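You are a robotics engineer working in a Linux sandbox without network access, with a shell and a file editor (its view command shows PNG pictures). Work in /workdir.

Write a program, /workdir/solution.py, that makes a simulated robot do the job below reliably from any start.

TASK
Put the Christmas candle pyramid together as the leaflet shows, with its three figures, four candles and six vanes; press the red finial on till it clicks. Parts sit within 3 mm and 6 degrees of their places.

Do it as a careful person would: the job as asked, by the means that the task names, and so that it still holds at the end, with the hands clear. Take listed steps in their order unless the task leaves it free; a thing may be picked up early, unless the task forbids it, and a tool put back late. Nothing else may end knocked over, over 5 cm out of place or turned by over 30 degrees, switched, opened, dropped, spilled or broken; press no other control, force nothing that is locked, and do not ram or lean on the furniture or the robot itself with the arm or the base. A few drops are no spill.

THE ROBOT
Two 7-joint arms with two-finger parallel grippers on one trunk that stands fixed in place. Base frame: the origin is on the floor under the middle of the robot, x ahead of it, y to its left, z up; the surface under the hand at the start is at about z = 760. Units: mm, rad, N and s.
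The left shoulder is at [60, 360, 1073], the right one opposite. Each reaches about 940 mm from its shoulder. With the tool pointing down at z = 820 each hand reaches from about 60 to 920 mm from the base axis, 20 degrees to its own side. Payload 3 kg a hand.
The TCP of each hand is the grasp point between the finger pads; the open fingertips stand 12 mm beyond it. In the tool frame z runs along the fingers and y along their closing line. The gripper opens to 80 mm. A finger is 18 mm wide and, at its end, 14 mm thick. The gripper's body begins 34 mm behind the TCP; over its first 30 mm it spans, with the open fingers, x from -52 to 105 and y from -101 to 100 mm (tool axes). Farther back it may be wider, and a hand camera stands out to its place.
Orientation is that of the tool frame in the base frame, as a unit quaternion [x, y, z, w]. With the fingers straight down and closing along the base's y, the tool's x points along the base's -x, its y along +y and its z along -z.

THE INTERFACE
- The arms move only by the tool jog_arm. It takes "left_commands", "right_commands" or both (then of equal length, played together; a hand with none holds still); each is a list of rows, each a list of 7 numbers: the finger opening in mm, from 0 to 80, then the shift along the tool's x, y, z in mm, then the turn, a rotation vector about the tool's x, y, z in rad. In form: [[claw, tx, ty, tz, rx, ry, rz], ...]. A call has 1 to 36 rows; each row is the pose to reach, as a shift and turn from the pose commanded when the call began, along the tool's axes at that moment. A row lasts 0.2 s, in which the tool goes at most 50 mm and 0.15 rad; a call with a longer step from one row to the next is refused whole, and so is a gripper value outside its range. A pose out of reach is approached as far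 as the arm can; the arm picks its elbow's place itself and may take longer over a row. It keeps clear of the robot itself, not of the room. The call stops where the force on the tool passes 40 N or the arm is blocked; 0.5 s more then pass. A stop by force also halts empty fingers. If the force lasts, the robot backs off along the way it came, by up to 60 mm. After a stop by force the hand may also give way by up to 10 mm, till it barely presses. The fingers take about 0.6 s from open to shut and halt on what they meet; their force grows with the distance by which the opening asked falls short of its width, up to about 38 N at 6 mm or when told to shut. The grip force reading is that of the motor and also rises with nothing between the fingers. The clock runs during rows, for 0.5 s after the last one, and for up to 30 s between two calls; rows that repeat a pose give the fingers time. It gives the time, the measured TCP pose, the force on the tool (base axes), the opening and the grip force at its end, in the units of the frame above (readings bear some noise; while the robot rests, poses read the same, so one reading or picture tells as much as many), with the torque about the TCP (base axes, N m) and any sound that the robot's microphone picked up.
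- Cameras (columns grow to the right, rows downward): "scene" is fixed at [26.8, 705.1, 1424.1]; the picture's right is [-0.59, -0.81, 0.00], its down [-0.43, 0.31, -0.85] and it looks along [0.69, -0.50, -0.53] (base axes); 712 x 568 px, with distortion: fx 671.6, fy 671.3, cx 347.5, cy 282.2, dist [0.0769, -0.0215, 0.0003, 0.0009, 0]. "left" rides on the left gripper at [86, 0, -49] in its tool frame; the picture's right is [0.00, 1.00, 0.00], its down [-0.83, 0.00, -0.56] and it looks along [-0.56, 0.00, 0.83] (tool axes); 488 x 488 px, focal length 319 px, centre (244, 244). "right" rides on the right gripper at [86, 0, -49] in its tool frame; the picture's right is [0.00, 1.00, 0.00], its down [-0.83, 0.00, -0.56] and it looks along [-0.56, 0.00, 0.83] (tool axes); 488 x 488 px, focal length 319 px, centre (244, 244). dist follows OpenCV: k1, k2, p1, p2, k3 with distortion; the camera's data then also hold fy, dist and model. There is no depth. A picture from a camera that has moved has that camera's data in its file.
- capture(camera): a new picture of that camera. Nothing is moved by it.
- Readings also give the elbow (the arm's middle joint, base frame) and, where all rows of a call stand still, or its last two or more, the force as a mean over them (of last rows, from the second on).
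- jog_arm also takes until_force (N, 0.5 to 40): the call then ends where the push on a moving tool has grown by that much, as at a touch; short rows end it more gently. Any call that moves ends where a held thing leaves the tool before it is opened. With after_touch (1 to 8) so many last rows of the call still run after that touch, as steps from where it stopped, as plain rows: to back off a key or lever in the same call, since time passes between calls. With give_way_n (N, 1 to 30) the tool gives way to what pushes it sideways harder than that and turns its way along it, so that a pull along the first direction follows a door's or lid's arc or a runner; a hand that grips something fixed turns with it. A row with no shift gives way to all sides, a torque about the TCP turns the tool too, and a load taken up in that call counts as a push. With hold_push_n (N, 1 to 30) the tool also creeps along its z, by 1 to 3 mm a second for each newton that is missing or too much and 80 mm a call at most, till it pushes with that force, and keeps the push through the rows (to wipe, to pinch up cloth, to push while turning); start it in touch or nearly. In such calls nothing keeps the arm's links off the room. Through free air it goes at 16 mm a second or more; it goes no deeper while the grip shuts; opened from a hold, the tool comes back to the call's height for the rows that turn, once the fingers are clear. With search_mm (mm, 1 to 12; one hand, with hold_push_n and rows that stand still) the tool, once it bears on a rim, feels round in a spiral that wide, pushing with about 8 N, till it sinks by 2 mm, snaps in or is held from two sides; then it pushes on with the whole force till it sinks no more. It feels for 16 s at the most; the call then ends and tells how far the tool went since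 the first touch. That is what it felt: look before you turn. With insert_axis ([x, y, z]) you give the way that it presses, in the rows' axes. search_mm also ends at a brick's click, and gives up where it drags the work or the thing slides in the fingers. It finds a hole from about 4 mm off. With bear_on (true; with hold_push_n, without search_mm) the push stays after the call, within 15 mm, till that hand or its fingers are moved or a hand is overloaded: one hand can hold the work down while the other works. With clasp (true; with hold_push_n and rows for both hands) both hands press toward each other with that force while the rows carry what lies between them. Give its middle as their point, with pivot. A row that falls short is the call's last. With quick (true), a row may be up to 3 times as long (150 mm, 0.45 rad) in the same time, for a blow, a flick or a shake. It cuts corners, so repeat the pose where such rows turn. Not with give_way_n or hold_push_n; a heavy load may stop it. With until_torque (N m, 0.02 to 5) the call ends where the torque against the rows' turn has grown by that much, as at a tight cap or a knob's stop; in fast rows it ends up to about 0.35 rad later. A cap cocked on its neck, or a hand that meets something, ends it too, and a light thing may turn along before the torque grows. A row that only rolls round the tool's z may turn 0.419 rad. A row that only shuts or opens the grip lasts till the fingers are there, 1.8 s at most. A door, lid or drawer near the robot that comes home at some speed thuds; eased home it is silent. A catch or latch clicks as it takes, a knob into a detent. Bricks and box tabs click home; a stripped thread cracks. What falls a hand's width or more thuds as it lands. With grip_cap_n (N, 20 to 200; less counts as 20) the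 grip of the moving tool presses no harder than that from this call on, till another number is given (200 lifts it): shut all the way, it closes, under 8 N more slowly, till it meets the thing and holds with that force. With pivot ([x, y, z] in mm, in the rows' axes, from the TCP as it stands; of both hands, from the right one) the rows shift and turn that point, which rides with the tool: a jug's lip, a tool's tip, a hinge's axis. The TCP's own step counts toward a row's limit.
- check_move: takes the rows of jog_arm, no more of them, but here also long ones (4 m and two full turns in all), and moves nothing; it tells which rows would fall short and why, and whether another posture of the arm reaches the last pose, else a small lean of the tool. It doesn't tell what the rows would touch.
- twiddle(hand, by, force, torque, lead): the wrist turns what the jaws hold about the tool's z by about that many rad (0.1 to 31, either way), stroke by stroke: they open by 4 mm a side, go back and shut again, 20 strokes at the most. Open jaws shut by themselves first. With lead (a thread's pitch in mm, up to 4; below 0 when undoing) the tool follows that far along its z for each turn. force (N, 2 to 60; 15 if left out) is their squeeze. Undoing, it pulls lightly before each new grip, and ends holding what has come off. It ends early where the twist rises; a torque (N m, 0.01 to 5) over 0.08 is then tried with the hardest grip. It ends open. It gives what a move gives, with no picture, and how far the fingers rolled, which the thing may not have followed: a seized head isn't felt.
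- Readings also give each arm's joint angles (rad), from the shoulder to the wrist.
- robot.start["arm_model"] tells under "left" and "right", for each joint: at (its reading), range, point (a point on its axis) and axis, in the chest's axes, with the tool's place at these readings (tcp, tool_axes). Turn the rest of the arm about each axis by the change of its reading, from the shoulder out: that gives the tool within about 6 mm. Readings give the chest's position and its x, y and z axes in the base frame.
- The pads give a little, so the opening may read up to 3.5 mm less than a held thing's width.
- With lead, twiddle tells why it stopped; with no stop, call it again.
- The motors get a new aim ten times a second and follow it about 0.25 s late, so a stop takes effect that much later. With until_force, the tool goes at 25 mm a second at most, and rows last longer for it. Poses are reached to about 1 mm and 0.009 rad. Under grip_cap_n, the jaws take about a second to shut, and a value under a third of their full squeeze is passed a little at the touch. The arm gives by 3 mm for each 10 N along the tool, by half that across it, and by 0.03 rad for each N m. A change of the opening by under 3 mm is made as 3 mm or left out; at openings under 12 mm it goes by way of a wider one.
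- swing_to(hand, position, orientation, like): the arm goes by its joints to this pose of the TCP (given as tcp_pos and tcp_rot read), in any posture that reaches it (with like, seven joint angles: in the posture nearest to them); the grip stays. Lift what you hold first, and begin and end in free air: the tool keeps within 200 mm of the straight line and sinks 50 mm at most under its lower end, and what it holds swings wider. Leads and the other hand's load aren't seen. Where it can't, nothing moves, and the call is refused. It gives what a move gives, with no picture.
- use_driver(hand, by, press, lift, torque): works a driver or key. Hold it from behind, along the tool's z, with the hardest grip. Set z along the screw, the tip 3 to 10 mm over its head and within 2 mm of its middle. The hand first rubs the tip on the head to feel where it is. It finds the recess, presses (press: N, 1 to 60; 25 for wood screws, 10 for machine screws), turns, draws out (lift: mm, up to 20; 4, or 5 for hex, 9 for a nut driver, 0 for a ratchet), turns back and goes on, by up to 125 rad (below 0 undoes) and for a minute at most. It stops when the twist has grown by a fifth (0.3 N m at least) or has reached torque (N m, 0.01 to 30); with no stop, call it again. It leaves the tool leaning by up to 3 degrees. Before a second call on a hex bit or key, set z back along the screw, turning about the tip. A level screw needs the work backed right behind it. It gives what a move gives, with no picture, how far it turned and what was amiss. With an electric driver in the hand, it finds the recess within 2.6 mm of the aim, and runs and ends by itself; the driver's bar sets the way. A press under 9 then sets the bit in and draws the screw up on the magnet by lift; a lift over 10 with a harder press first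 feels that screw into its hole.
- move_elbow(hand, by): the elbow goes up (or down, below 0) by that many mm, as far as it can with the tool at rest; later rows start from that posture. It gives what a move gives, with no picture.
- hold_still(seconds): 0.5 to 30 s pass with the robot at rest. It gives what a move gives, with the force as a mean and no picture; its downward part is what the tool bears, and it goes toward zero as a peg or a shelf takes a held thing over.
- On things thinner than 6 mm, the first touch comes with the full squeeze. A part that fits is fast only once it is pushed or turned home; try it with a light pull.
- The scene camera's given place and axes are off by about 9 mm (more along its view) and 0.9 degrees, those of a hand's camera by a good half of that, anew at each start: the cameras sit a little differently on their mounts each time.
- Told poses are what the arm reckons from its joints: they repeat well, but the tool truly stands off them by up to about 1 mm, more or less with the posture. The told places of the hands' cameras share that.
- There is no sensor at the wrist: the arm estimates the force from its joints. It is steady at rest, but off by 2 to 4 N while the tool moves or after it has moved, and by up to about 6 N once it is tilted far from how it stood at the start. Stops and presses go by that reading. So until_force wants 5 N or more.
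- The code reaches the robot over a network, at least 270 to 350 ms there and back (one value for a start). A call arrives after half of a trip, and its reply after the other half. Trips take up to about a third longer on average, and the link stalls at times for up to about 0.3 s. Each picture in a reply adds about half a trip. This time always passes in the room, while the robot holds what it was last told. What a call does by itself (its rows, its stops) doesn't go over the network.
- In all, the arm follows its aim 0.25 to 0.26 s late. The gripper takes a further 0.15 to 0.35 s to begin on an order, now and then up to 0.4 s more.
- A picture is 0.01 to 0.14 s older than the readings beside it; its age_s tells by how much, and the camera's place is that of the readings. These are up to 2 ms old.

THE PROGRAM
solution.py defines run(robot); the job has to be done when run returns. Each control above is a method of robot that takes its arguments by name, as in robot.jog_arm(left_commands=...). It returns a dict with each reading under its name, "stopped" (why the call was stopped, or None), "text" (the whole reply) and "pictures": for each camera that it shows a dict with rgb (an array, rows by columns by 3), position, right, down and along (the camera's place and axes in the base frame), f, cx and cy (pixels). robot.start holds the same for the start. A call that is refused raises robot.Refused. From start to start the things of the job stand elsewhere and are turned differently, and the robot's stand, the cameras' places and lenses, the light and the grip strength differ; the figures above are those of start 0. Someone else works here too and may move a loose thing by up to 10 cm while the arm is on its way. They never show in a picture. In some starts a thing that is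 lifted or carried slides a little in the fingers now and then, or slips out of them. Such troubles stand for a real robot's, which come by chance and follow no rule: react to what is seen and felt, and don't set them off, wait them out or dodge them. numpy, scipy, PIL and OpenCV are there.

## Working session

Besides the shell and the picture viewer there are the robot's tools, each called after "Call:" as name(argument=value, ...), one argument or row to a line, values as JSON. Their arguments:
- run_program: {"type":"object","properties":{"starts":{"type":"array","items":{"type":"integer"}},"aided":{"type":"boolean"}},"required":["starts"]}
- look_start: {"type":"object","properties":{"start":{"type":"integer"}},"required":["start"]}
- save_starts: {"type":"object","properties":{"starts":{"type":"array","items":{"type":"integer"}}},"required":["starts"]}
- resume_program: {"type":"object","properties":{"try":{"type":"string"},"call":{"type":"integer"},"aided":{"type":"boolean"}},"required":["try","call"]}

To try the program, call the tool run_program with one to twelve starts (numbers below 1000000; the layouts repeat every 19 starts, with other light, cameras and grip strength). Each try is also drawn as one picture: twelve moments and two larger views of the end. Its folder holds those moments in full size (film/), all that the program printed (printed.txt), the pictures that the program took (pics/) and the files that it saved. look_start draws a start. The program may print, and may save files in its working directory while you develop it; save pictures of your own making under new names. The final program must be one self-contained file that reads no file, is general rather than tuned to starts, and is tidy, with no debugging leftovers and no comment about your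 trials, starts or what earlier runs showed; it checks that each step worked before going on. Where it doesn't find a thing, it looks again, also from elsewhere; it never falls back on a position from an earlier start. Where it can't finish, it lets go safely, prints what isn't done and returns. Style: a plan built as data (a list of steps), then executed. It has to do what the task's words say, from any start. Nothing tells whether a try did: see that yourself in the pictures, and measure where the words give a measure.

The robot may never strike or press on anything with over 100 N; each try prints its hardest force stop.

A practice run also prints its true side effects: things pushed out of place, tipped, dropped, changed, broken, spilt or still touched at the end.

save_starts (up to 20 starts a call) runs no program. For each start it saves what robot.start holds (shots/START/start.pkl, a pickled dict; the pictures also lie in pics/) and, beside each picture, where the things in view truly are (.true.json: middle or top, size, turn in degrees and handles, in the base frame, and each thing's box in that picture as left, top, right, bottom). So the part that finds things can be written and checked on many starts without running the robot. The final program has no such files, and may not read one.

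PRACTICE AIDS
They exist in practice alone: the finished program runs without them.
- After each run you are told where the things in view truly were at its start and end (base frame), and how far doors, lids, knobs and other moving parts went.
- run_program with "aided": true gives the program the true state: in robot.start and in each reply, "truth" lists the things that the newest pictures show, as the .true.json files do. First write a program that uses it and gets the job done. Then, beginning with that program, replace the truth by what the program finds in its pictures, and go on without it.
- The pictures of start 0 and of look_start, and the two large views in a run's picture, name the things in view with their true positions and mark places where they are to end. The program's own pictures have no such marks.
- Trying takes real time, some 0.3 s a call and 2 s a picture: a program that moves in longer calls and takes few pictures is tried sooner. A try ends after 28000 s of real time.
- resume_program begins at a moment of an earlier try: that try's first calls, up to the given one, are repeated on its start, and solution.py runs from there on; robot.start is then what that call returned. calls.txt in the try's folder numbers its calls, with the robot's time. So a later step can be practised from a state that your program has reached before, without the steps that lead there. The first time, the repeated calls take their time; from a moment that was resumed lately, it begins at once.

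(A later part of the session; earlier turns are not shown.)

```bash
cd /workdir && cat src/a_geom.py src/b_fit.py
```

```text
import functools
import heapq
import itertools

import cv2
import numpy as np
from scipy.spatial import ConvexHull, cKDTree
from scipy.spatial.transform import Rotation

# ---------------------------------------------------------------- poses (4 x 4, mm; angles in degrees)

UP = np.array([0.0, 0.0, 1.0])


def shift(x=0.0, y=0.0, z=0.0):
    pose = np.eye(4)
    pose[:3, 3] = x, y, z
    return pose


def turn(axis, degrees):
    pose = np.eye(4)
    i, j = {'x': (1, 2), 'y': (2, 0), 'z': (0, 1)}[axis]
    c, s = np.cos(np.radians(degrees)), np.sin(np.radians(degrees))
    pose[i, i], pose[i, j], pose[j, i], pose[j, j] = c, -s, s, c
    return pose


def pose_of(rotation, position):
    pose = np.eye(4)
    pose[:3, :3], pose[:3, 3] = rotation, position
    return pose


def from_vector(vector):
    """The pose for a shift and a rotation vector (rad)."""
    return pose_of(cv2.Rodrigues(np.array(vector[3:], float))[0], vector[:3])


def to_vector(pose):
    return np.r_[pose[:3, 3], Rotation.from_matrix(pose[:3, :3]).as_rotvec()]


def inv(pose):
    return pose_of(pose[:3, :3].T, -pose[:3, :3].T @ pose[:3, 3])


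def apply(pose, points):
    return np.asarray(points, float) @ pose[:3, :3].T + pose[:3, 3]


def unit(vectors):
    return vectors / np.maximum(np.linalg.norm(vectors, axis=-1, keepdims=True), 1e-9)


def yaw_of(pose):
    return np.degrees(np.arctan2(pose[1, 0], pose[0, 0]))


def tilt_of(pose):
    return np.degrees(np.arccos(np.clip(pose[2, 2], -1, 1)))


def angle_between(a, b):
    return np.degrees(np.arccos(np.clip((np.sum(a[:3, :3] * b[:3, :3]) - 1) / 2, -1, 1)))


def distance(a, b):
    return np.linalg.norm(a[:3, 3] - b[:3, 3])


# ---------------------------------------------------------------- shapes

class Shape:
    """A rigid thing: its edges, to match with pictures, and convex solids, to hide things and keep clear of.

    An edge is a row of its two ends, the normals of its two faces and whether it is a crease."""

    def __init__(self, edges=(), solids=()):
        self.edges = np.array(edges, float).reshape(-1, 13)
        self.solids = [np.array(solid, float) for solid in solids]
        self._planes = None

    def __add__(self, other):
        return Shape(np.vstack([self.edges, other.edges]), self.solids + other.solids)

    def at(self, pose):
        e, rotation = self.edges, pose[:3, :3].T
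        edges = np.c_[apply(pose, e[:, :3]), apply(pose, e[:, 3:6]), e[:, 6:9] @ rotation, e[:, 9:12] @ rotation,
                      e[:, 12]]
        return Shape(edges, [apply(pose, solid) for solid in self.solids])

    def copies(self, poses):
        return sum((self.at(pose) for pose in poses), Shape())

    def _prepare(self):
        if self._planes is None:
            groups = [np.unique(ConvexHull(solid).equations.round(5), axis=0) for solid in self.solids]
            self._planes = np.vstack(groups)
            self._starts = np.cumsum([0] + [len(group) for group in groups[:-1]])
            self.corners = np.vstack(self.solids)
            self.low, self.high = self.corners.min(0), self.corners.max(0)
            self.middle, self.radius = (self.low + self.high) / 2, np.linalg.norm(self.high - self.low) / 2
        return self

    def hides(self, eye, points, grow):
        """Which of the points does the shape, grown by so many mm, hide from the eye?"""
        self._prepare()
        hidden = np.zeros(len(points), bool)
        rays = points - eye
        along = np.clip((rays @ (self.middle - eye)) / (rays * rays).sum(1), 0, 1)
        near = np.linalg.norm(eye + along[:, None] * rays - self.middle, axis=1) < self.radius + 2
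        if near.any():
            rate = rays[near] @ self._planes[:, :3].T
            cut = (grow - self._planes[:, :3] @ eye - self._planes[:, 3]) / np.where(rate == 0, 1e-9, rate)
            enter = np.maximum.reduceat(np.where(rate < 0, cut, 0), self._starts, axis=1)
            leave = np.minimum.reduceat(np.where(rate >= 0, cut, 1), self._starts, axis=1)
            hidden[near] = (enter < np.minimum(leave, 1)).any(1)
        return hidden

    def gap(self, points, reach=np.inf):
        """About how far each point is from the shape, below 0 inside; beyond the reach only roughly."""
        self._prepare()
        gaps = np.maximum(self.low - points, points - self.high).max(1)
        near = gaps < reach
        if near.any():
            heights = points[near] @ self._planes[:, :3].T + self._planes[:, 3]
            gaps[near] = np.maximum.reduceat(heights, self._starts, axis=1).min(1)
        return gaps

    @functools.lru_cache(maxsize=200)
    def skin(self, spacing):
        """Points all over the surface, about so far apart."""
        corners, others = [], []
        for solid in self.solids:
            corners.append(solid)
            for triangle in solid[ConvexHull(solid).simplices]:
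                steps = int(2 * np.ptp(triangle, axis=0).max() / spacing) + 1
                i, j = np.tril_indices(steps + 1)
                others.append(np.c_[steps - i, i - j, j] @ triangle / steps)
        points = np.vstack(corners + others)
        points = points[np.sort(np.unique(np.round(points / spacing), axis=0, return_index=True)[1])]
        return points[self.gap(points) > -0.5]


def circle(radius, sides=32):
    angles = 2 * np.pi * np.arange(sides) / sides
    return radius * np.c_[np.cos(angles), np.sin(angles)]


def rectangle(length, width, corner=0.0):
    signs = [(1, 1), (-1, 1), (-1, -1), (1, -1)]
    if not corner:
        return np.array(signs) * [length / 2, width / 2]
    arcs = circle(corner, 24)
    return np.array([np.multiply(sign, [length / 2 - corner, width / 2 - corner]) + arcs[(6 * k + i) % 24]
                     for k, sign in enumerate(signs) for i in range(7)])


def at_height(outline, z):
    return np.c_[outline, np.full(len(outline), z)]


def edge_rows(start, end, normal_a, normal_b):
    normal_a, normal_b = np.broadcast_to(normal_a, start.shape), np.broadcast_to(normal_b, start.shape)
    return np.c_[start, end, normal_a, normal_b, (normal_a * normal_b).sum(1) < np.cos(np.radians(35))]


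def loft(rings):
    """A body through level rings that run counter-clockwise; rings that go down again line a bore."""
    rings = np.array(rings, float)
    after = np.roll(rings, -1, axis=1)
    sides = unit(np.cross(after[1:] - rings[:-1], rings[1:] - after[:-1]))
    faces = [-UP] + list(sides) + [UP]
    edges = [edge_rows(rings[k], after[k], faces[k], faces[k + 1]) for k in range(len(rings))]
    edges += [edge_rows(rings[k], rings[k + 1], sides[k], np.roll(sides[k], 1, axis=0)) for k in range(len(sides))]
    solids = [np.vstack(rings[k:k + 2]) for k in range(len(sides)) if rings[k + 1, 0, 2] > rings[k, 0, 2]]
    return Shape(np.vstack(edges), solids)


def lathe(profile, sides=32):
    return loft([at_height(circle(radius, sides), z) for radius, z in profile])


def prism(outline, low, high):
    return loft([at_height(outline, low), at_height(outline, high)])


def box(x0, x1, y0, y1, z0, z1):
    return prism(rectangle(x1 - x0, y1 - y0) + [(x0 + x1) / 2, (y0 + y1) / 2], z0, z1)


def hole(outline, z, facing=1):
    """The rim of a hole in a level face."""
    ring = at_height(outline, z)
    edges = edge_rows(ring, np.roll(ring, -1, axis=0), facing * UP, facing * UP)
    edges[:, 12] = 1
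    return Shape(edges)


def around(count, radius, first=0.0, z=0.0):
    return [turn('z', first + 360 * k / count) @ shift(radius, 0, z) for k in range(count)]


# ---------------------------------------------------------------- matching shapes with pictures

class Guess:
    """A pose that pictures may correct: how far off it may be, along and about its own axes (mm, degrees)."""

    def __init__(self, pose, spread=None):
        self.pose = pose.copy()
        self.trust(spread)

    def trust(self, spread):
        self.prior = self.pose.copy()
        self.spread = None
        if spread is not None:
            spread = np.repeat(spread, 6 // len(spread)).astype(float)
            self.spread = np.r_[spread[:3], np.radians(spread[3:])]
        return self


def chained(chain):
    pose = np.eye(4)
    for guess in chain:
        pose = pose @ guess.pose
    return pose


class Picture:
    """A hand camera's picture; chain leads from the base frame to the camera.

    hands and covers are what may be in its way, each as a shape and its chain; cast is its colour cast."""

    def __init__(self, data, chain, hands=(), covers=(), cast=(0, 0, 0)):
        self.rgb = cv2.GaussianBlur(np.asarray(data['rgb'], np.float32), (0, 0), 0.6)
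        self.focal, self.centre = data['f'], np.array([data['cx'], data['cy']]) - 0.5
        self.size = np.array(self.rgb.shape[1::-1])
        self.chain, self.hands, self.covers, self.cast = list(chain), list(hands), list(covers), cast

    @property
    def pose(self):
        return chained(self.chain)

    def pixels(self, seen):
        """Where points, given in the camera's frame, show."""
        return self.centre + self.focal * seen[..., :2] / np.maximum(seen[..., 2:], 1)

    def project(self, points):
        return self.pixels(apply(inv(self.pose), points))

    def on_level(self, pixels, z):
        pixels, pose = np.atleast_2d(pixels), self.pose
        rays = np.c_[(pixels - self.centre) / self.focal, np.ones(len(pixels))] @ pose[:3, :3].T
        return pose[:3, 3] + rays * (z - pose[2, 3]) / np.minimum(rays[:, 2:], -1e-3)

    def inside(self, pixels, margin=3):
        return ((pixels > margin) & (pixels < self.size - 1 - margin)).all(-1)

    def shows(self, point, within=np.inf):
        seen = apply(inv(self.pose), point)
        return 20 < seen[2] < within and self.inside(self.pixels(seen), 30)

    def sample(self, pixels, layer=None):
        pixels = np.asarray(pixels, np.float32)
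        return cv2.remap(self.rgb if layer is None else layer, pixels[..., 0], pixels[..., 1], cv2.INTER_LINEAR,
                         borderMode=cv2.BORDER_REPLICATE)

    def covered(self, points, but=None):
        hidden, eye = np.zeros(len(points), bool), self.pose[:3, 3]
        for shape, chain in self.hands + self.covers:
            if chain[-1] is not but:
                back = inv(chained(chain))
                hidden |= shape.hides(apply(back, eye), apply(back, points), 0.7)
        return hidden


def visible_edges(picture, shape, chain, most=400):
    """Points along the edges that show: in the shape's frame, as pixels, and the edges' normals in the picture."""
    placed = chained(chain)
    view = inv(picture.pose) @ placed
    eye, e = inv(view)[:3, 3], shape.edges
    sight = unit(eye - (e[:, :3] + e[:, 3:6]) / 2)
    facing_a, facing_b = (sight * e[:, 6:9]).sum(1), (sight * e[:, 9:12]).sum(1)
    e = e[((facing_a > 0) != (facing_b > 0)) | ((e[:, 12] > 0) & (np.minimum(facing_a, facing_b) > 0.1))]
    start, end = apply(view, e[:, :3]), apply(view, e[:, 3:6])
    run = picture.pixels(end) - picture.pixels(start)
    lengths = np.minimum(np.linalg.norm(run, axis=1), 600) * (np.minimum(start[:, 2], end[:, 2]) > 20)
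    total = np.cumsum(np.r_[0, lengths])
    marks = np.arange(0.5, total[-1], max(2.0, total[-1] / most))
    which = np.searchsorted(total, marks, side='right') - 1
    points = e[which, :3] + ((marks - total[which]) / lengths[which])[:, None] * (e[which, 3:6] - e[which, :3])
    pixels = picture.pixels(apply(view, points))
    normals = unit(run[which] @ [[0, 1.0], [-1.0, 0]])
    shows = picture.inside(pixels)
    if shape.solids:
        shows[shows] = ~shape.hides(eye, points[shows], -0.15)
    shows[shows] = ~picture.covered(apply(placed, points[shows]), chain[-1])
    return points[shows], pixels[shows], normals[shows]


def edge_offsets(picture, pixels, normals, reach):
    """How far along each normal the likeliest edge lies, and how clear it is (0 to 1)."""
    steps = np.arange(-np.ceil(reach) - 1.5, np.ceil(reach) + 1.6, 0.5)
    lines = pixels[:, None] + steps[:, None] * normals[:, None]
    along = (normals @ [[0, 1.0], [-1.0, 0]])[:, None]
    colours = (picture.sample(lines - along) + picture.sample(lines) + picture.sample(lines + along)) / 3
    slope = np.linalg.norm(colours[:, 2:] - colours[:, :-2], axis=2)
    before, here, after = slope[:, :-2], slope[:, 1:-1], slope[:, 2:]
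    offsets = steps[2:-2] + 0.25 * (before - after) / np.minimum(before - 2 * here + after, -1e-6)
    contrast = here / (60 + colours[:, 2:-2].mean(2))
    clear = np.where((here > before) & (here >= after), contrast ** 2 / (contrast ** 2 + 0.06 ** 2), 0)
    best = np.argmax(np.minimum(contrast, 0.5) ** 0.3 * clear * np.exp(-(steps[2:-2] / reach) ** 2), axis=1)
    rows = np.arange(len(pixels))
    return np.clip(offsets[rows, best], -reach - 1, reach + 1), clear[rows, best]


def rates(picture, chain, points, normals, columns):
    """How the edge points move along their normals with each guess that is free."""
    camera, world = picture.pose, apply(chained(chain), points)
    seen = apply(inv(camera), world)
    pull = np.c_[normals, -(normals * seen[:, :2]).sum(1) / seen[:, 2]] * picture.focal / seen[:, 2:]
    pull = pull @ camera[:3, :3].T
    table = np.zeros((len(points), 6 * len(columns)))
    for sign, links in ((1, chain), (-1, picture.chain)):
        pose = np.eye(4)
        for guess in links:
            pose = pose @ guess.pose
            if guess in columns:
                local = pull @ pose[:3, :3]
                table[:, columns[guess]:columns[guess] + 6] += sign * np.c_[
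                    local, np.cross(apply(inv(pose), world), local)]
    return table


def fit(sightings, reaches=(4, 3, 2, 1.5, 1.5), most=400):
    """Corrects all free guesses till the shapes' edges lie on those in the pictures.

    A sighting is (picture, shape, chain). Gives the share of each one's edges that match, and their counts."""
    free = list({guess: 0 for picture, _, chain in sightings for guess in picture.chain + list(chain)
                 if guess.spread is not None})
    columns = {guess: 6 * k for k, guess in enumerate(free)}
    stiffness = np.concatenate([guess.spread for guess in free] + [[]]) ** -2.0
    shares, counts = np.zeros(len(sightings)), np.zeros(len(sightings))
    for reach in reaches:
        tables, offsets, clears, owners = [], [], [], []
        for k, (picture, shape, chain) in enumerate(sightings):
            points, pixels, normals = visible_edges(picture, shape, chain, most)
            counts[k] = len(points)
            if len(points):
                offset, clear = edge_offsets(picture, pixels, normals, reach)
                tables.append(rates(picture, chain, points, normals, columns))
                offsets.append(offset), clears.append(clear), owners.append(np.full(len(points), k))
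        if not tables:
            break
        table, offset, clear, owner = map(np.concatenate, (tables, offsets, clears, owners))
        strayed = np.concatenate([to_vector(inv(guess.prior) @ guess.pose) for guess in free] + [[]])
        step, miss = np.zeros(len(strayed)), offset
        for width in (reach, reach / 2, reach / 3, reach / 4) if free else ():
            weight = 2.0 * clear / (1 + (miss / width) ** 2) ** 2 / max(1.0, reach / 2) ** 2
            step = np.linalg.solve(table.T @ (table * weight[:, None]) + np.diag(stiffness),
                                   table.T @ (weight * offset) - stiffness * strayed)
            miss = offset - table @ step
        for guess, column in columns.items():
            guess.pose = guess.pose @ from_vector(step[column:column + 6])
        shares = np.bincount(owner, clear * np.exp(-(miss / 0.9) ** 2), len(sightings)) / np.maximum(counts, 1)
    return shares, counts
```

```bash
cd /workdir && cat src/c_parts.py src/d_find.py
```

```text
# ---------------------------------------------------------------- the kit, each part upright in its own frame

TABLE = 760.0


class Kind:
    """A sort of thing: its shape, the colours at some of its points, how it can rest, and how it can be gripped.

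    spins are the turns that leave it looking the same; heights are those over the table at which it may rest."""

    def __init__(self, name, shape, marks, rests=(np.eye(4),), spins=(np.eye(4),), grips=(), heights=(0, 10),
                 border=()):
        self.name, self.shape, self.spins, self.grips, self.heights = name, shape, list(spins), list(grips), heights
        self.marks = [(colour, np.array(points, float).reshape(-1, 3)) for colour, points in marks]
        self.rests = [shift(0, 0, -apply(rest, shape._prepare().corners)[:, 2].min()) @ rest for rest in rests]
        self.border = border
        self.colours = {colour for colours, _ in marks for colour in colours.split()}


class Grip:
    """The tool's pose in a part's frame, the part's width between the pads, and how much the grip is disliked.

    settled is that pose once the pads have squared the part up."""

    def __init__(self, pose, width, cost=0.0, settled=None):
        self.pose, self.width, self.cost = pose, width, cost
        self.settled = pose if settled is None else settled


def pinches(frame, width, tilts, cost=0.0, turns=(0,), offsets=(0,), skews=(0,)):
    """Grips that close along the frame's y, with the pads' middle at its origin or short of it by an offset."""
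    grips = []
    for yaw, tilt, offset, skew in itertools.product(turns, tilts, offsets, skews):
        tool = turn('z', yaw) @ turn('y', 180 + tilt) @ shift(0, 0, -3.5 - offset)
        grips.append(Grip(frame @ turn('x', skew) @ tool, width, cost + abs(tilt) / 60 + offset / 4 + abs(skew) / 10,
                          frame @ tool))
    return grips


class Thing:
    """A thing of some kind, on its parent (another thing or a hand) or else loose in the room.

    Pictures may correct its pose by its slack, along and about the axes of its pivot."""

    def __init__(self, kind, pose):
        self.kind, self.shape = kind, kind.shape._prepare()
        self.put(None, pose)

    def put(self, parent, pose, pivot=None, slack=(2, 2, 1, 2, 2, 3)):
        pivot = shift(*apply(pose, self.shape.middle)) if pivot is None else pivot
        self.parent, self.slack = parent, slack
        self.play, self.rest = Guess(inv(parent.pose) @ pivot if parent else pivot), Guess(inv(pivot) @ pose)

    @property
    def chain(self):
        return (self.parent.chain if self.parent else []) + [self.play, self.rest]

    @property
    def pose(self):
        return chained(self.chain)

    @property
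    def middle(self):
        return apply(self.pose, self.shape.middle)


def plate(outline, low, high):
    """A flat piece of which only the upper rim shows well."""
    return Shape([], prism(outline, low, high).solids) + hole(outline, high)


def mirrored(half):
    return np.array([(x, -y) for x, y in half] + half[::-1], float)


def ring_of(count, radius, first=0.0, z=0.0):
    return [pose[:3, 3] for pose in around(count, radius, first, z)]


def axis_points(*heights):
    return [(0, 0, z) for z in heights]


UPRIGHT, LYING, UPTURNED = np.eye(4), turn('y', 90), turn('x', 180)
ROUND = around(36, 0)
SLIGHT, STEEP = range(-40, 41, 10), range(-90, 91, 10)

CUPS = around(4, 93.5, 45, 19)
PILLAR_HOLES = around(2, 78, 0, 18)
RECESSES = around(3, 40, -90, 11)
SLOTS = around(6, 30, 0, 17)
BLADE = shift(0, 0, 11.6) @ turn('x', 30)
FOOT = lathe([(13, 0), (13, 8)], 24)
PILLAR_HALF = [(3.8, 0), (5, 1.2), (5, 11), (10, 11), (10, 22), (6.6, 27), (7.8, 36), (7.8, 62), (7, 72)]
BEAR_SIDE = np.array([(-13.2, 8), (-7.5, 8), (-6.3, 15), (2.3, 15), (3.2, 8), (8.3, 8), (9, 19.5), (16.5, 21.3),
                      (17.5, 23.5), (11.5, 31), (3.8, 32), (-10.5, 31), (-15, 27), (-15.8, 18.5)])
BEAR_BODY = Shape(prism(BEAR_SIDE, -6, 6).edges, [prism(BEAR_SIDE[piece], -6, 6).solids[0] for piece in (
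    [0, 1, 2, 13], [3, 4, 5, 6], [2, 3, 6, 9, 10, 11, 12, 13], [6, 7, 8, 9])])
BOARD = turn('y', 27.8)

MAT = Kind('mat', plate(rectangle(269.6, 319.8, 16.2), 0, 10),
           [('grey', at_height(np.vstack([rectangle(250, 300), rectangle(258, 120), rectangle(100, 308)]), 10))],
           spins=around(2, 0), heights=(0,))
LEAFLET = Kind('leaflet', box(0, 3, -210.5, 210.5, 0, 297).at(BOARD),
               [('grey white', apply(BOARD, [(0, y, 7) for y in (0, -205, -100, 100, 205)]
                                    + [(0, y, z) for y in (-206, 206) for z in (50, 100)]))], heights=(0,),
               border=[(-6, y, 0) for y in (-150, -75, 0, 75, 150)] + [(2, y, 5) for y in (-222, 222)])
PIN_RACK = Kind('pin rack', prism(rectangle(30.3, 304), 0, 13.5),
                [('pale', [(x, y, 13.5) for x in (-11, 11) for y in range(-148, 149, 37)])],
                spins=around(2, 0), heights=(10,))
VANE_RACK = Kind('vane rack', prism(rectangle(28, 301), 0, 15.5),
                 [('brown', [(x, y, 15.5) for x in (-10, 10) for y in (-146, -102, -51, 0, 51, 102, 146)])],
                 spins=around(2, 0), heights=(10,))
BASE = Kind('base', plate(circle(115, 96), 0, 18) + hole(circle(5.3), 0).copies(PILLAR_HOLES)
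            + lathe([(16.1, 18), (16.1, 22), (7.3, 22), (6.3, 21), (6.3, 18)])
            + lathe([(16.9, -1), (16.9, 0), (10.5, 0), (10.5, 14), (8.6, 14), (7.4, 12.8), (7.4, 0)]).copies(CUPS),
            [('brass', ring_of(4, 11, 0, 21)), ('brass', ring_of(4, 105, 45, 21) + ring_of(4, 82, 45, 21)),
             ('dark', ring_of(2, 78, 0, 18))], spins=around(2, 0), heights=(0,))
TURNTABLE = Kind('turntable', lathe([(60.1, 0), (60.1, 11)], 64) + hole(circle(13.45), 0).copies(RECESSES)
                 + lathe([(11.5, 11), (11.5, 30), (7.4, 30), (6.4, 29), (6.4, 11)]) + hole(circle(6.4), 0, -1),
                 [('pale', ring_of(3, 9, 0, 27)), ('white', ring_of(12, 56, 0, 11))], spins=around(3, 0),
                 grips=pinches(shift(0, 0, 22), 23, SLIGHT, turns=range(0, 120, 15)))
SPINDLE = Kind('spindle', lathe([(4.8, 0), (6, 1.2), (6, 172), (4, 172), (4, 207), (3, 208)], 24),
               [('brass', axis_points(100, 20, 45, 70, 130, 165, 185, 204))], [UPRIGHT, LYING], ROUND,
               pinches(shift(0, 0, 183), 8, SLIGHT) + pinches(shift(0, 0, 155), 12, STEEP)
               + pinches(shift(0, 0, 100), 12, STEEP, 0.5))
SPRUCE = Kind('spruce', FOOT + lathe([(14.1, 13), (9.7, 29), (12.1, 29), (7, 44), (9.1, 44), (0.7, 66)], 24),
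              [('green', axis_points(32, 46, 58) + ring_of(4, 9, 0, 19))], [UPRIGHT, turn('y', 92)], ROUND,
              pinches(shift(0, 0, 31), 23, STEEP) + pinches(shift(0, 0, 18), 27, STEEP, 0.5)
              + pinches(shift(0, 0, 46), 17, STEEP, 1.0) + pinches(shift(0, 0, 3), 26, range(60, 181, 15), 0.5))
BEAR = Kind('bear', FOOT + BEAR_BODY.at(turn('x', 90)),
            [('brown', [(x, 0, z) for x, z in ((-3, 22), (-10, 26), (6, 26), (14, 24))]),
             ('brown table', [(x, 0, 29) for x in (0, -10, 9)]),
             ('pale', [(x, y, 6) for x in (0, -5, 5) for y in (-10, 10)]),
             ('pale', [(x, y, 6) for x in (0, -5, 5) for y in (-10, 10)])],
            [UPRIGHT, turn('x', 105), turn('x', -105)],
            grips=pinches(shift(-2, 0, 23), 12, STEEP, turns=(0, 180))
            + pinches(shift(0, 0, 3) @ turn('z', 90), 26, range(60, 301, 15), 0.5, turns=(0, 180)))
PILLAR = Kind('pillar', lathe(PILLAR_HALF + [(9, 76)] + [(radius, 152 - z) for radius, z in PILLAR_HALF[::-1]], 24),
              [('pale', axis_points(76, 18, 45, 105, 135, 148))], [UPRIGHT, LYING],
              ROUND + [spin @ shift(0, 0, 152) @ UPTURNED for spin in ROUND],
              pinches(shift(0, 0, 135.5), 20, SLIGHT) + pinches(shift(0, 0, 103), 15.5, STEEP), heights=(0, 13))
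BEAM = Kind('beam', prism(rectangle(188.5, 28, 12), 0, 12) + sum(
    (hole(circle(6.6), z, facing) + hole(circle(5.4), z, facing).copies(around(2, 78))
     for z, facing in ((12, 1), (0, -1))), Shape()),
    [('dark', [(x, 0, 12) for x in (0, -78, 78)]),
     ('brown', [(x, y, 12) for x in (-88, -55, -20, 20, 55, 88) for y in (-8, 8)])],
    spins=around(2, 0) + [spin @ shift(0, 0, 12) @ UPTURNED for spin in around(2, 0)], heights=(0, 5, 10),
    grips=sum((pinches(shift(x, 0, 11), 28, SLIGHT, abs(x) / 50) for x in range(-60, 61, 15)), []))
CANDLE = Kind('candle', lathe([(7, 0), (7, 68), (2, 75)], 24) + Shape([], box(-1, 1, -1, 1, 75, 83).solids),
              [('red', axis_points(40, 17, 28, 55, 70))], [UPRIGHT, LYING], ROUND,
              pinches(shift(0, 0, 58), 14, STEEP, offsets=(0, 4)) + pinches(shift(0, 0, 34), 14, STEEP, 0.5))
HUB = Kind('hub', lathe([(42.1, 0), (42.1, 17)], 48) + lathe([(10, 17), (10, 26)]) + hole(circle(4.2), 26)
           + hole(circle(4.2), 0, -1) + hole(rectangle(12.4, 6.5), 0).copies(SLOTS),
           [('dark', ring_of(6, 30, 0, 17)), ('brown', ring_of(6, 37, 30, 17) + ring_of(6, 18, 0, 17))],
           spins=around(6, 0), heights=(0, 5, 10),
           grips=pinches(shift(0, 0, 28), 20, SLIGHT, turns=range(0, 60, 15))
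           + pinches(shift(30, 0, 8.5) @ turn('x', 90) @ turn('y', 90), 17, (-30, 0, 30), 2.0, turns=(0, 180)))
VANE = Kind('vane', box(-7.7, 10.8, -5.95, 5.95, 0, 18.1) + box(-5.85, 5.85, -2.9, 2.9, -14.7, 0)
            + prism(mirrored([(10.8, 5.5), (63.5, 18.4), (69.5, 18.15), (74.5, 14.4), (78.4, 9.5), (81.4, 3)]),
                    -0.95, 0.95).at(BLADE),
            [('pale', [(1.5, 0, 12), (-5, 0, 15), (-4, 0, 3), (0, 0, -11)]),
             ('pale', apply(BLADE, [(25, 0, 0), (45, -9, 0), (45, 9, 0), (65, -13, 0), (65, 13, 0), (77, 0, 0)]))],
            [UPRIGHT] + [turn('y', -8) @ turn('x', roll) for roll in (90, -90)] + [turn('x', 160), turn('x', -30)],
            grips=pinches(shift(0.5, 0, 11.5), 11.9, STEEP, turns=(0, 180))
            + sum((pinches(shift(0, 0, 1.7) @ turn('x', roll), 32.8, range(-50, 51, 10), turns=(0, 180),
                           offsets=(3.5, 5.5), skews=(-15, 0, 15)) for roll in (90, -90)), [])
            + pinches(BLADE @ shift(48) @ turn('x', 90) @ turn('y', 90), 1.9, (0,), turns=(0, 180))
            + pinches(BLADE @ shift(58) @ turn('x', 90) @ turn('y', 90), 1.9, range(-120, 121, 15), 0.5, (0, 180)))
FINIAL = Kind('finial', lathe([(9.45, 0), (9.45, 20), (4.5, 28), (1, 36)], 24) + hole(circle(4), 0, -1),
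              [('red', axis_points(12, 22, 30) + ring_of(4, 6, 0, 4))], [LYING, UPRIGHT], ROUND,
              pinches(shift(0, 0, 19), 18.9, range(-30, 31, 10))
              + sum((pinches(shift(0, 0, z) @ turn('y', side), 18.9, range(-50, 51, 10), 0.5, offsets=(1.5,))
                     for z in (-2, 8) for side in (90, -90)), []))
# ---------------------------------------------------------------- finding things

SHADES = [  # the colour; log(red / green), log(blue / green) and log(green); their spreads
    ('table', (0.38, -0.42, 4.35), (0.04, 0.08, 0.25)), ('table', (0.31, -0.27, 4.55), (0.04, 0.07, 0.2)),
    ('table', (0.22, -0.13, 4.8), (0.05, 0.07, 0.2)),
    ('grey', (0.07, -0.06, 4.45), (0.045, 0.045, 0.35)), ('white', (-0.04, 0.04, 5.2), (0.04, 0.04, 0.3)),
    ('brown', (0.48, -0.34, 3.95), (0.06, 0.08, 0.3)), ('brown', (0.41, -0.24, 4.35), (0.05, 0.05, 0.22)),
    ('brown', (0.33, -0.14, 4.47), (0.05, 0.05, 0.2)),
    ('pale', (0.21, -0.35, 4.5), (0.045, 0.06, 0.3)), ('pale', (0.16, -0.27, 5.0), (0.04, 0.05, 0.22)),
    ('pale', (0.12, -0.19, 5.27), (0.04, 0.05, 0.16)),
    ('brass', (0.30, -1.0, 4.3), (0.10, 0.28, 0.45)), ('dark', (0.50, -0.35, 2.5), (0.30, 0.30, 0.5)),
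    ('red', (1.15, -0.05, 3.65), (0.32, 0.12, 0.5)), ('green', (-0.60, -0.40, 4.45), (0.18, 0.12, 0.5))]
CELL = 2.0
SURE = 0.68


def log_colours(rgb):
    logs = np.log(rgb + 4)
    return np.stack([logs[..., 0] - logs[..., 1], logs[..., 2] - logs[..., 1], logs[..., 1]], -1)


@functools.lru_cache(maxsize=48)
def colour_maps(picture):
    """For each colour, how likely each pixel has it (0 to 255). Dark is what is darker than all round it."""
    features = log_colours(picture.rgb) - np.float32(picture.cast)
    odds = np.stack([-0.5 * (((features - np.float32(mean)) / np.float32(spread)) ** 2).sum(-1)
                     - np.float32(np.log(np.prod(spread))) for _, mean, spread in SHADES])
    odds = np.exp(odds - odds.max(0))
    odds *= 255 / odds.sum(0)
    names = np.array([name for name, _, _ in SHADES])
    maps = {name: odds[names == name].sum(0) for name in set(names)}
    sunk = cv2.morphologyEx(np.log(picture.rgb[..., 0] + 8), cv2.MORPH_BLACKHAT, np.ones((27, 27), np.uint8))
    maps['dark'] = np.clip((sunk - 0.25) / 0.4, 0, 1) * 255
    return {name: layer.astype(np.uint8) for name, layer in maps.items()}


def outline_mask(picture, things):
    """Where the things, each a shape and its chain, show in the picture."""
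    mask = np.zeros(picture.rgb.shape[:2], np.uint8)
    for shape, chain in things:
        view = inv(picture.pose) @ chained(chain)
        for solid in shape.solids:
            seen = apply(view, solid)
            if seen[:, 2].max() > 20:
                pixels = np.clip(picture.pixels(np.c_[seen[:, :2], np.maximum(seen[:, 2], 5)]), -2e4, 2e4)
                cv2.fillConvexPoly(mask, cv2.convexHull(np.round(pixels).astype(np.int32)), 1)
    return cv2.dilate(mask, np.ones((3, 3), np.uint8))


class Evidence:
    """What several pictures say of the colour at points in space, leaving out what known things account for."""

    def __init__(self, pictures, known, low, high):
        self.known, self.low, self.maps, self.layers = known, np.array(low, float), {}, {}
        self.size = np.ceil((np.array(high) - low) / CELL).astype(int)
        spots = np.dstack(np.meshgrid(*[self.low[k] + CELL * np.arange(self.size[k]) for k in (0, 1)], TABLE + 10))
        weights = {}
        for picture in pictures:
            seen = apply(inv(picture.pose), spots)
            weights[picture] = np.float32((seen[..., 2] > 30) * np.minimum(1, 330 / np.linalg.norm(seen, axis=-1)) ** 4)
            weights[picture][~picture.inside(picture.pixels(seen), -150)] = 0
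        self.weights = {picture: weight for picture, weight in weights.items() if (weight > 0.3).mean() > 0.02}

    def told(self, picture, colours):
        """The picture's odds for the colours, and where it has a say."""
        if (picture, colours) not in self.maps:
            alike = [(thing.shape, thing.chain) for thing in self.known if thing.kind.colours & set(colours.split())]
            clear = 1 - outline_mask(picture, picture.hands + alike)
            self.maps[picture, colours] = np.dstack([sum(map(colour_maps(picture).get, colours.split())) * clear, 255 * clear])
        return self.maps[picture, colours]

    def layer(self, colours, level):
        """The evidence for the colours over a level plane."""
        if (colours, level) not in self.layers:
            total = np.zeros((*self.size[::-1], 2), np.float32)
            for picture, weight in self.weights.items():
                plane = inv(picture.pose)[:3] @ [[CELL, 0, self.low[0]], [0, CELL, self.low[1]],
                                                 [0, 0, TABLE + 3.0 * level], [0, 0, 1]]
                lens = np.array([[picture.focal, 0, picture.centre[0]], [0, picture.focal, picture.centre[1]], [0, 0, 1]])
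                total += weight[..., None] * cv2.warpPerspective(self.told(picture, colours), lens @ plane, tuple(self.size),
                                                                 flags=cv2.INTER_LINEAR | cv2.WARP_INVERSE_MAP)
            self.layers[colours, level] = (total[..., 0] + 5) / (total[..., 1] + 25)
        return self.layers[colours, level]

    def at(self, colours, spots, offset):
        """The evidence at a point's offset from each of the spots, which are (x, y)."""
        cells = np.clip(np.round((spots + offset[:2] - self.low) / CELL).astype(int), 0, self.size - 1)
        return self.layer(colours, round((offset[2] - TABLE) / 3))[cells[:, 1], cells[:, 0]]

    def score(self, groups, pose, spots):
        """How well the groups of points agree with the pictures, with the pose moved to each of the spots."""
        means = [np.mean([self.at(colours, spots, point) for point in apply(pose, points)], axis=0)
                 for colours, points in groups]
        return np.mean(means[:-1], axis=0) - 0.7 * means[-1]


@functools.lru_cache(maxsize=None)
def template(kind, which):
    """A kind's marks for one of its rests, and last the points round it that should differ in colour."""
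    rest, (colours, inner) = kind.rests[which], kind.marks[-1]
    if kind.border:
        return kind.marks + [(colours, np.array(kind.border, float))]
    inner, skin = apply(rest, inner), cKDTree(apply(rest, kind.shape.skin(max(2, kind.shape._prepare().radius / 40)))[:, :2])
    outer = []
    for point, way in itertools.product(inner, circle(1, 4)):
        steps = point[:2] + np.arange(2, 24)[:, None] * way
        outside = steps[skin.query(steps)[0] > 4.5]
        outer += [np.r_[step, point[2]] for step in outside[:1]]
    outer = np.array(outer or [inner.mean(0) + (2 * kind.shape.radius, 0, 0)])
    return kind.marks + [(colours, apply(inv(rest), outer[::len(outer) // 24 + 1]))]


def apart(kind, a, b):
    """How far two poses of a kind are from being the same, in mm at its corners."""
    corners = kind.shape._prepare().corners[::len(kind.shape.corners) // 12 + 1]
    moved = np.einsum('sij,pj->spi', (b @ np.array(kind.spins))[:, :3], np.c_[corners, np.ones(len(corners))])
    return np.linalg.norm(moved - apply(a, corners), axis=2).max(1).min()


def proposals(kind, evidence, heights, most):
    """The poses at which the colours suit the kind best, at most so many for each of its rests."""
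    found = []
    for which, height in itertools.product(range(len(kind.rests)), heights):
        groups, rest = template(kind, which), shift(0, 0, TABLE + height) @ kind.rests[which]
        anchor = apply(rest, groups[0][1][0])
        rest = shift(*-anchor[:2]) @ rest
        layer = evidence.layer(groups[0][0], round((anchor[2] - TABLE) / 3))
        stride = 1 + int(np.sqrt((layer > 0.25).sum() / 8000))
        spots = evidence.low + CELL * stride * np.argwhere(layer[::stride, ::stride] > 0.25)[:, ::-1]
        if not len(spots):
            continue
        repeats = sum(spin[2, 2] > 0 for spin in kind.spins) if rest[2, 2] > 0.99 else 1
        step = min(15.0, 180 / kind.shape.radius + 1)
        for yaw in np.arange(0, 360 / repeats - 1e-6, step):
            scores = evidence.score(groups, turn('z', yaw) @ rest, spots)
            for _ in range(8):
                best = scores.argmax()
                if scores[best] < 0.25:
                    break
                found.append((scores[best], which, shift(*spots[best]) @ turn('z', yaw) @ rest))
                scores[np.linalg.norm(spots - spots[best], axis=1) < 14] = 0
    chosen = []
    for _, which, pose in sorted(found, key=lambda item: -item[0]):
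        middle = apply(pose, kind.shape.middle)
        rivals = [other for rest, spot, other in chosen if rest == which and np.linalg.norm(spot - middle) < 30]
        if (len(rivals) < (8 if kind is TURNTABLE else 4) and sum(rest == which for rest, _, _ in chosen) < most
                and all(apart(kind, pose, other) > 8 for other in rivals)):
            chosen.append((which, middle, pose))
    return [(which, pose) for which, _, pose in chosen]


def match(shape, chain, pictures, reaches=(6, 5, 4, 3, 2, 1.5), most=120):
    """Fits the free guesses of a shape's chain to the pictures that show it best; gives the share that matches."""
    counts = [len(visible_edges(picture, shape, chain, 1000)[0]) for picture in pictures]
    best = [pictures[k] for k in np.argsort(counts)[::-1][:5] if counts[k] > 8]
    shares, counts = fit([(picture, shape, chain) for picture in best], reaches, most)
    return (shares @ counts) / (counts.sum() + 10)


def settle(kind, pose, pictures):
    """Fits a thing first as resting level, then as free to lean; gives its pose and the share that matches."""
    middle = shift(*apply(pose, kind.shape.middle))
    chain = [Guess(middle, (8, 8, 2, 3, 3, 12)), Guess(inv(middle) @ pose)]
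    share = match(kind.shape, chain, pictures, (7, 6, 5, 4))
    if share > 0.08:
        chain[0].trust((4, 8) if kind.grips else (4, 4, 1, 0.3, 0.3, 3))
        share = match(kind.shape, chain, pictures, (4, 3, 2, 1.5))
    return chained(chain), share


def overlap(a, b):
    return np.linalg.norm(a.middle - b.middle) < min(30, a.shape.radius)


def candidates(kind, pictures, known, low, high, count=1, heights=None):
    """The likeliest new things of a kind between two corners (x, y), best first, each with its score."""
    margin = 2 * kind.shape.radius
    evidence = Evidence(pictures, known, np.subtract(low, margin), np.add(high, margin))
    found = []
    for which, pose in proposals(kind, evidence, heights or kind.heights, 6 + 2 * count):
        pose, share = settle(kind, pose, pictures)
        thing = Thing(kind, pose)
        thing.score = share + 0.5 * evidence.score(template(kind, which), pose, np.zeros((1, 2)))[0]
        if (thing.middle[:2] > low).all() and (thing.middle[:2] < high).all():
            found.append(thing)
    chosen = []
    for thing in sorted(found, key=lambda thing: -thing.score):
        if not any(overlap(thing, other) for other in chosen + [other for other in known if other.kind is kind]):
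            chosen.append(thing)
    return chosen


def find(kind, pictures, known, low, high, count=1, heights=None):
    """Up to so many new things of a kind that the pictures leave no doubt of, and the doubtful ones."""
    sure = []
    while True:
        things = candidates(kind, pictures, known + sure, low, high, count - len(sure), heights)
        new = [thing for thing in things if thing.score > SURE][:count - len(sure)]
        sure += new
        if not new or len(sure) == count:
            return sure, things[len(new):]
```

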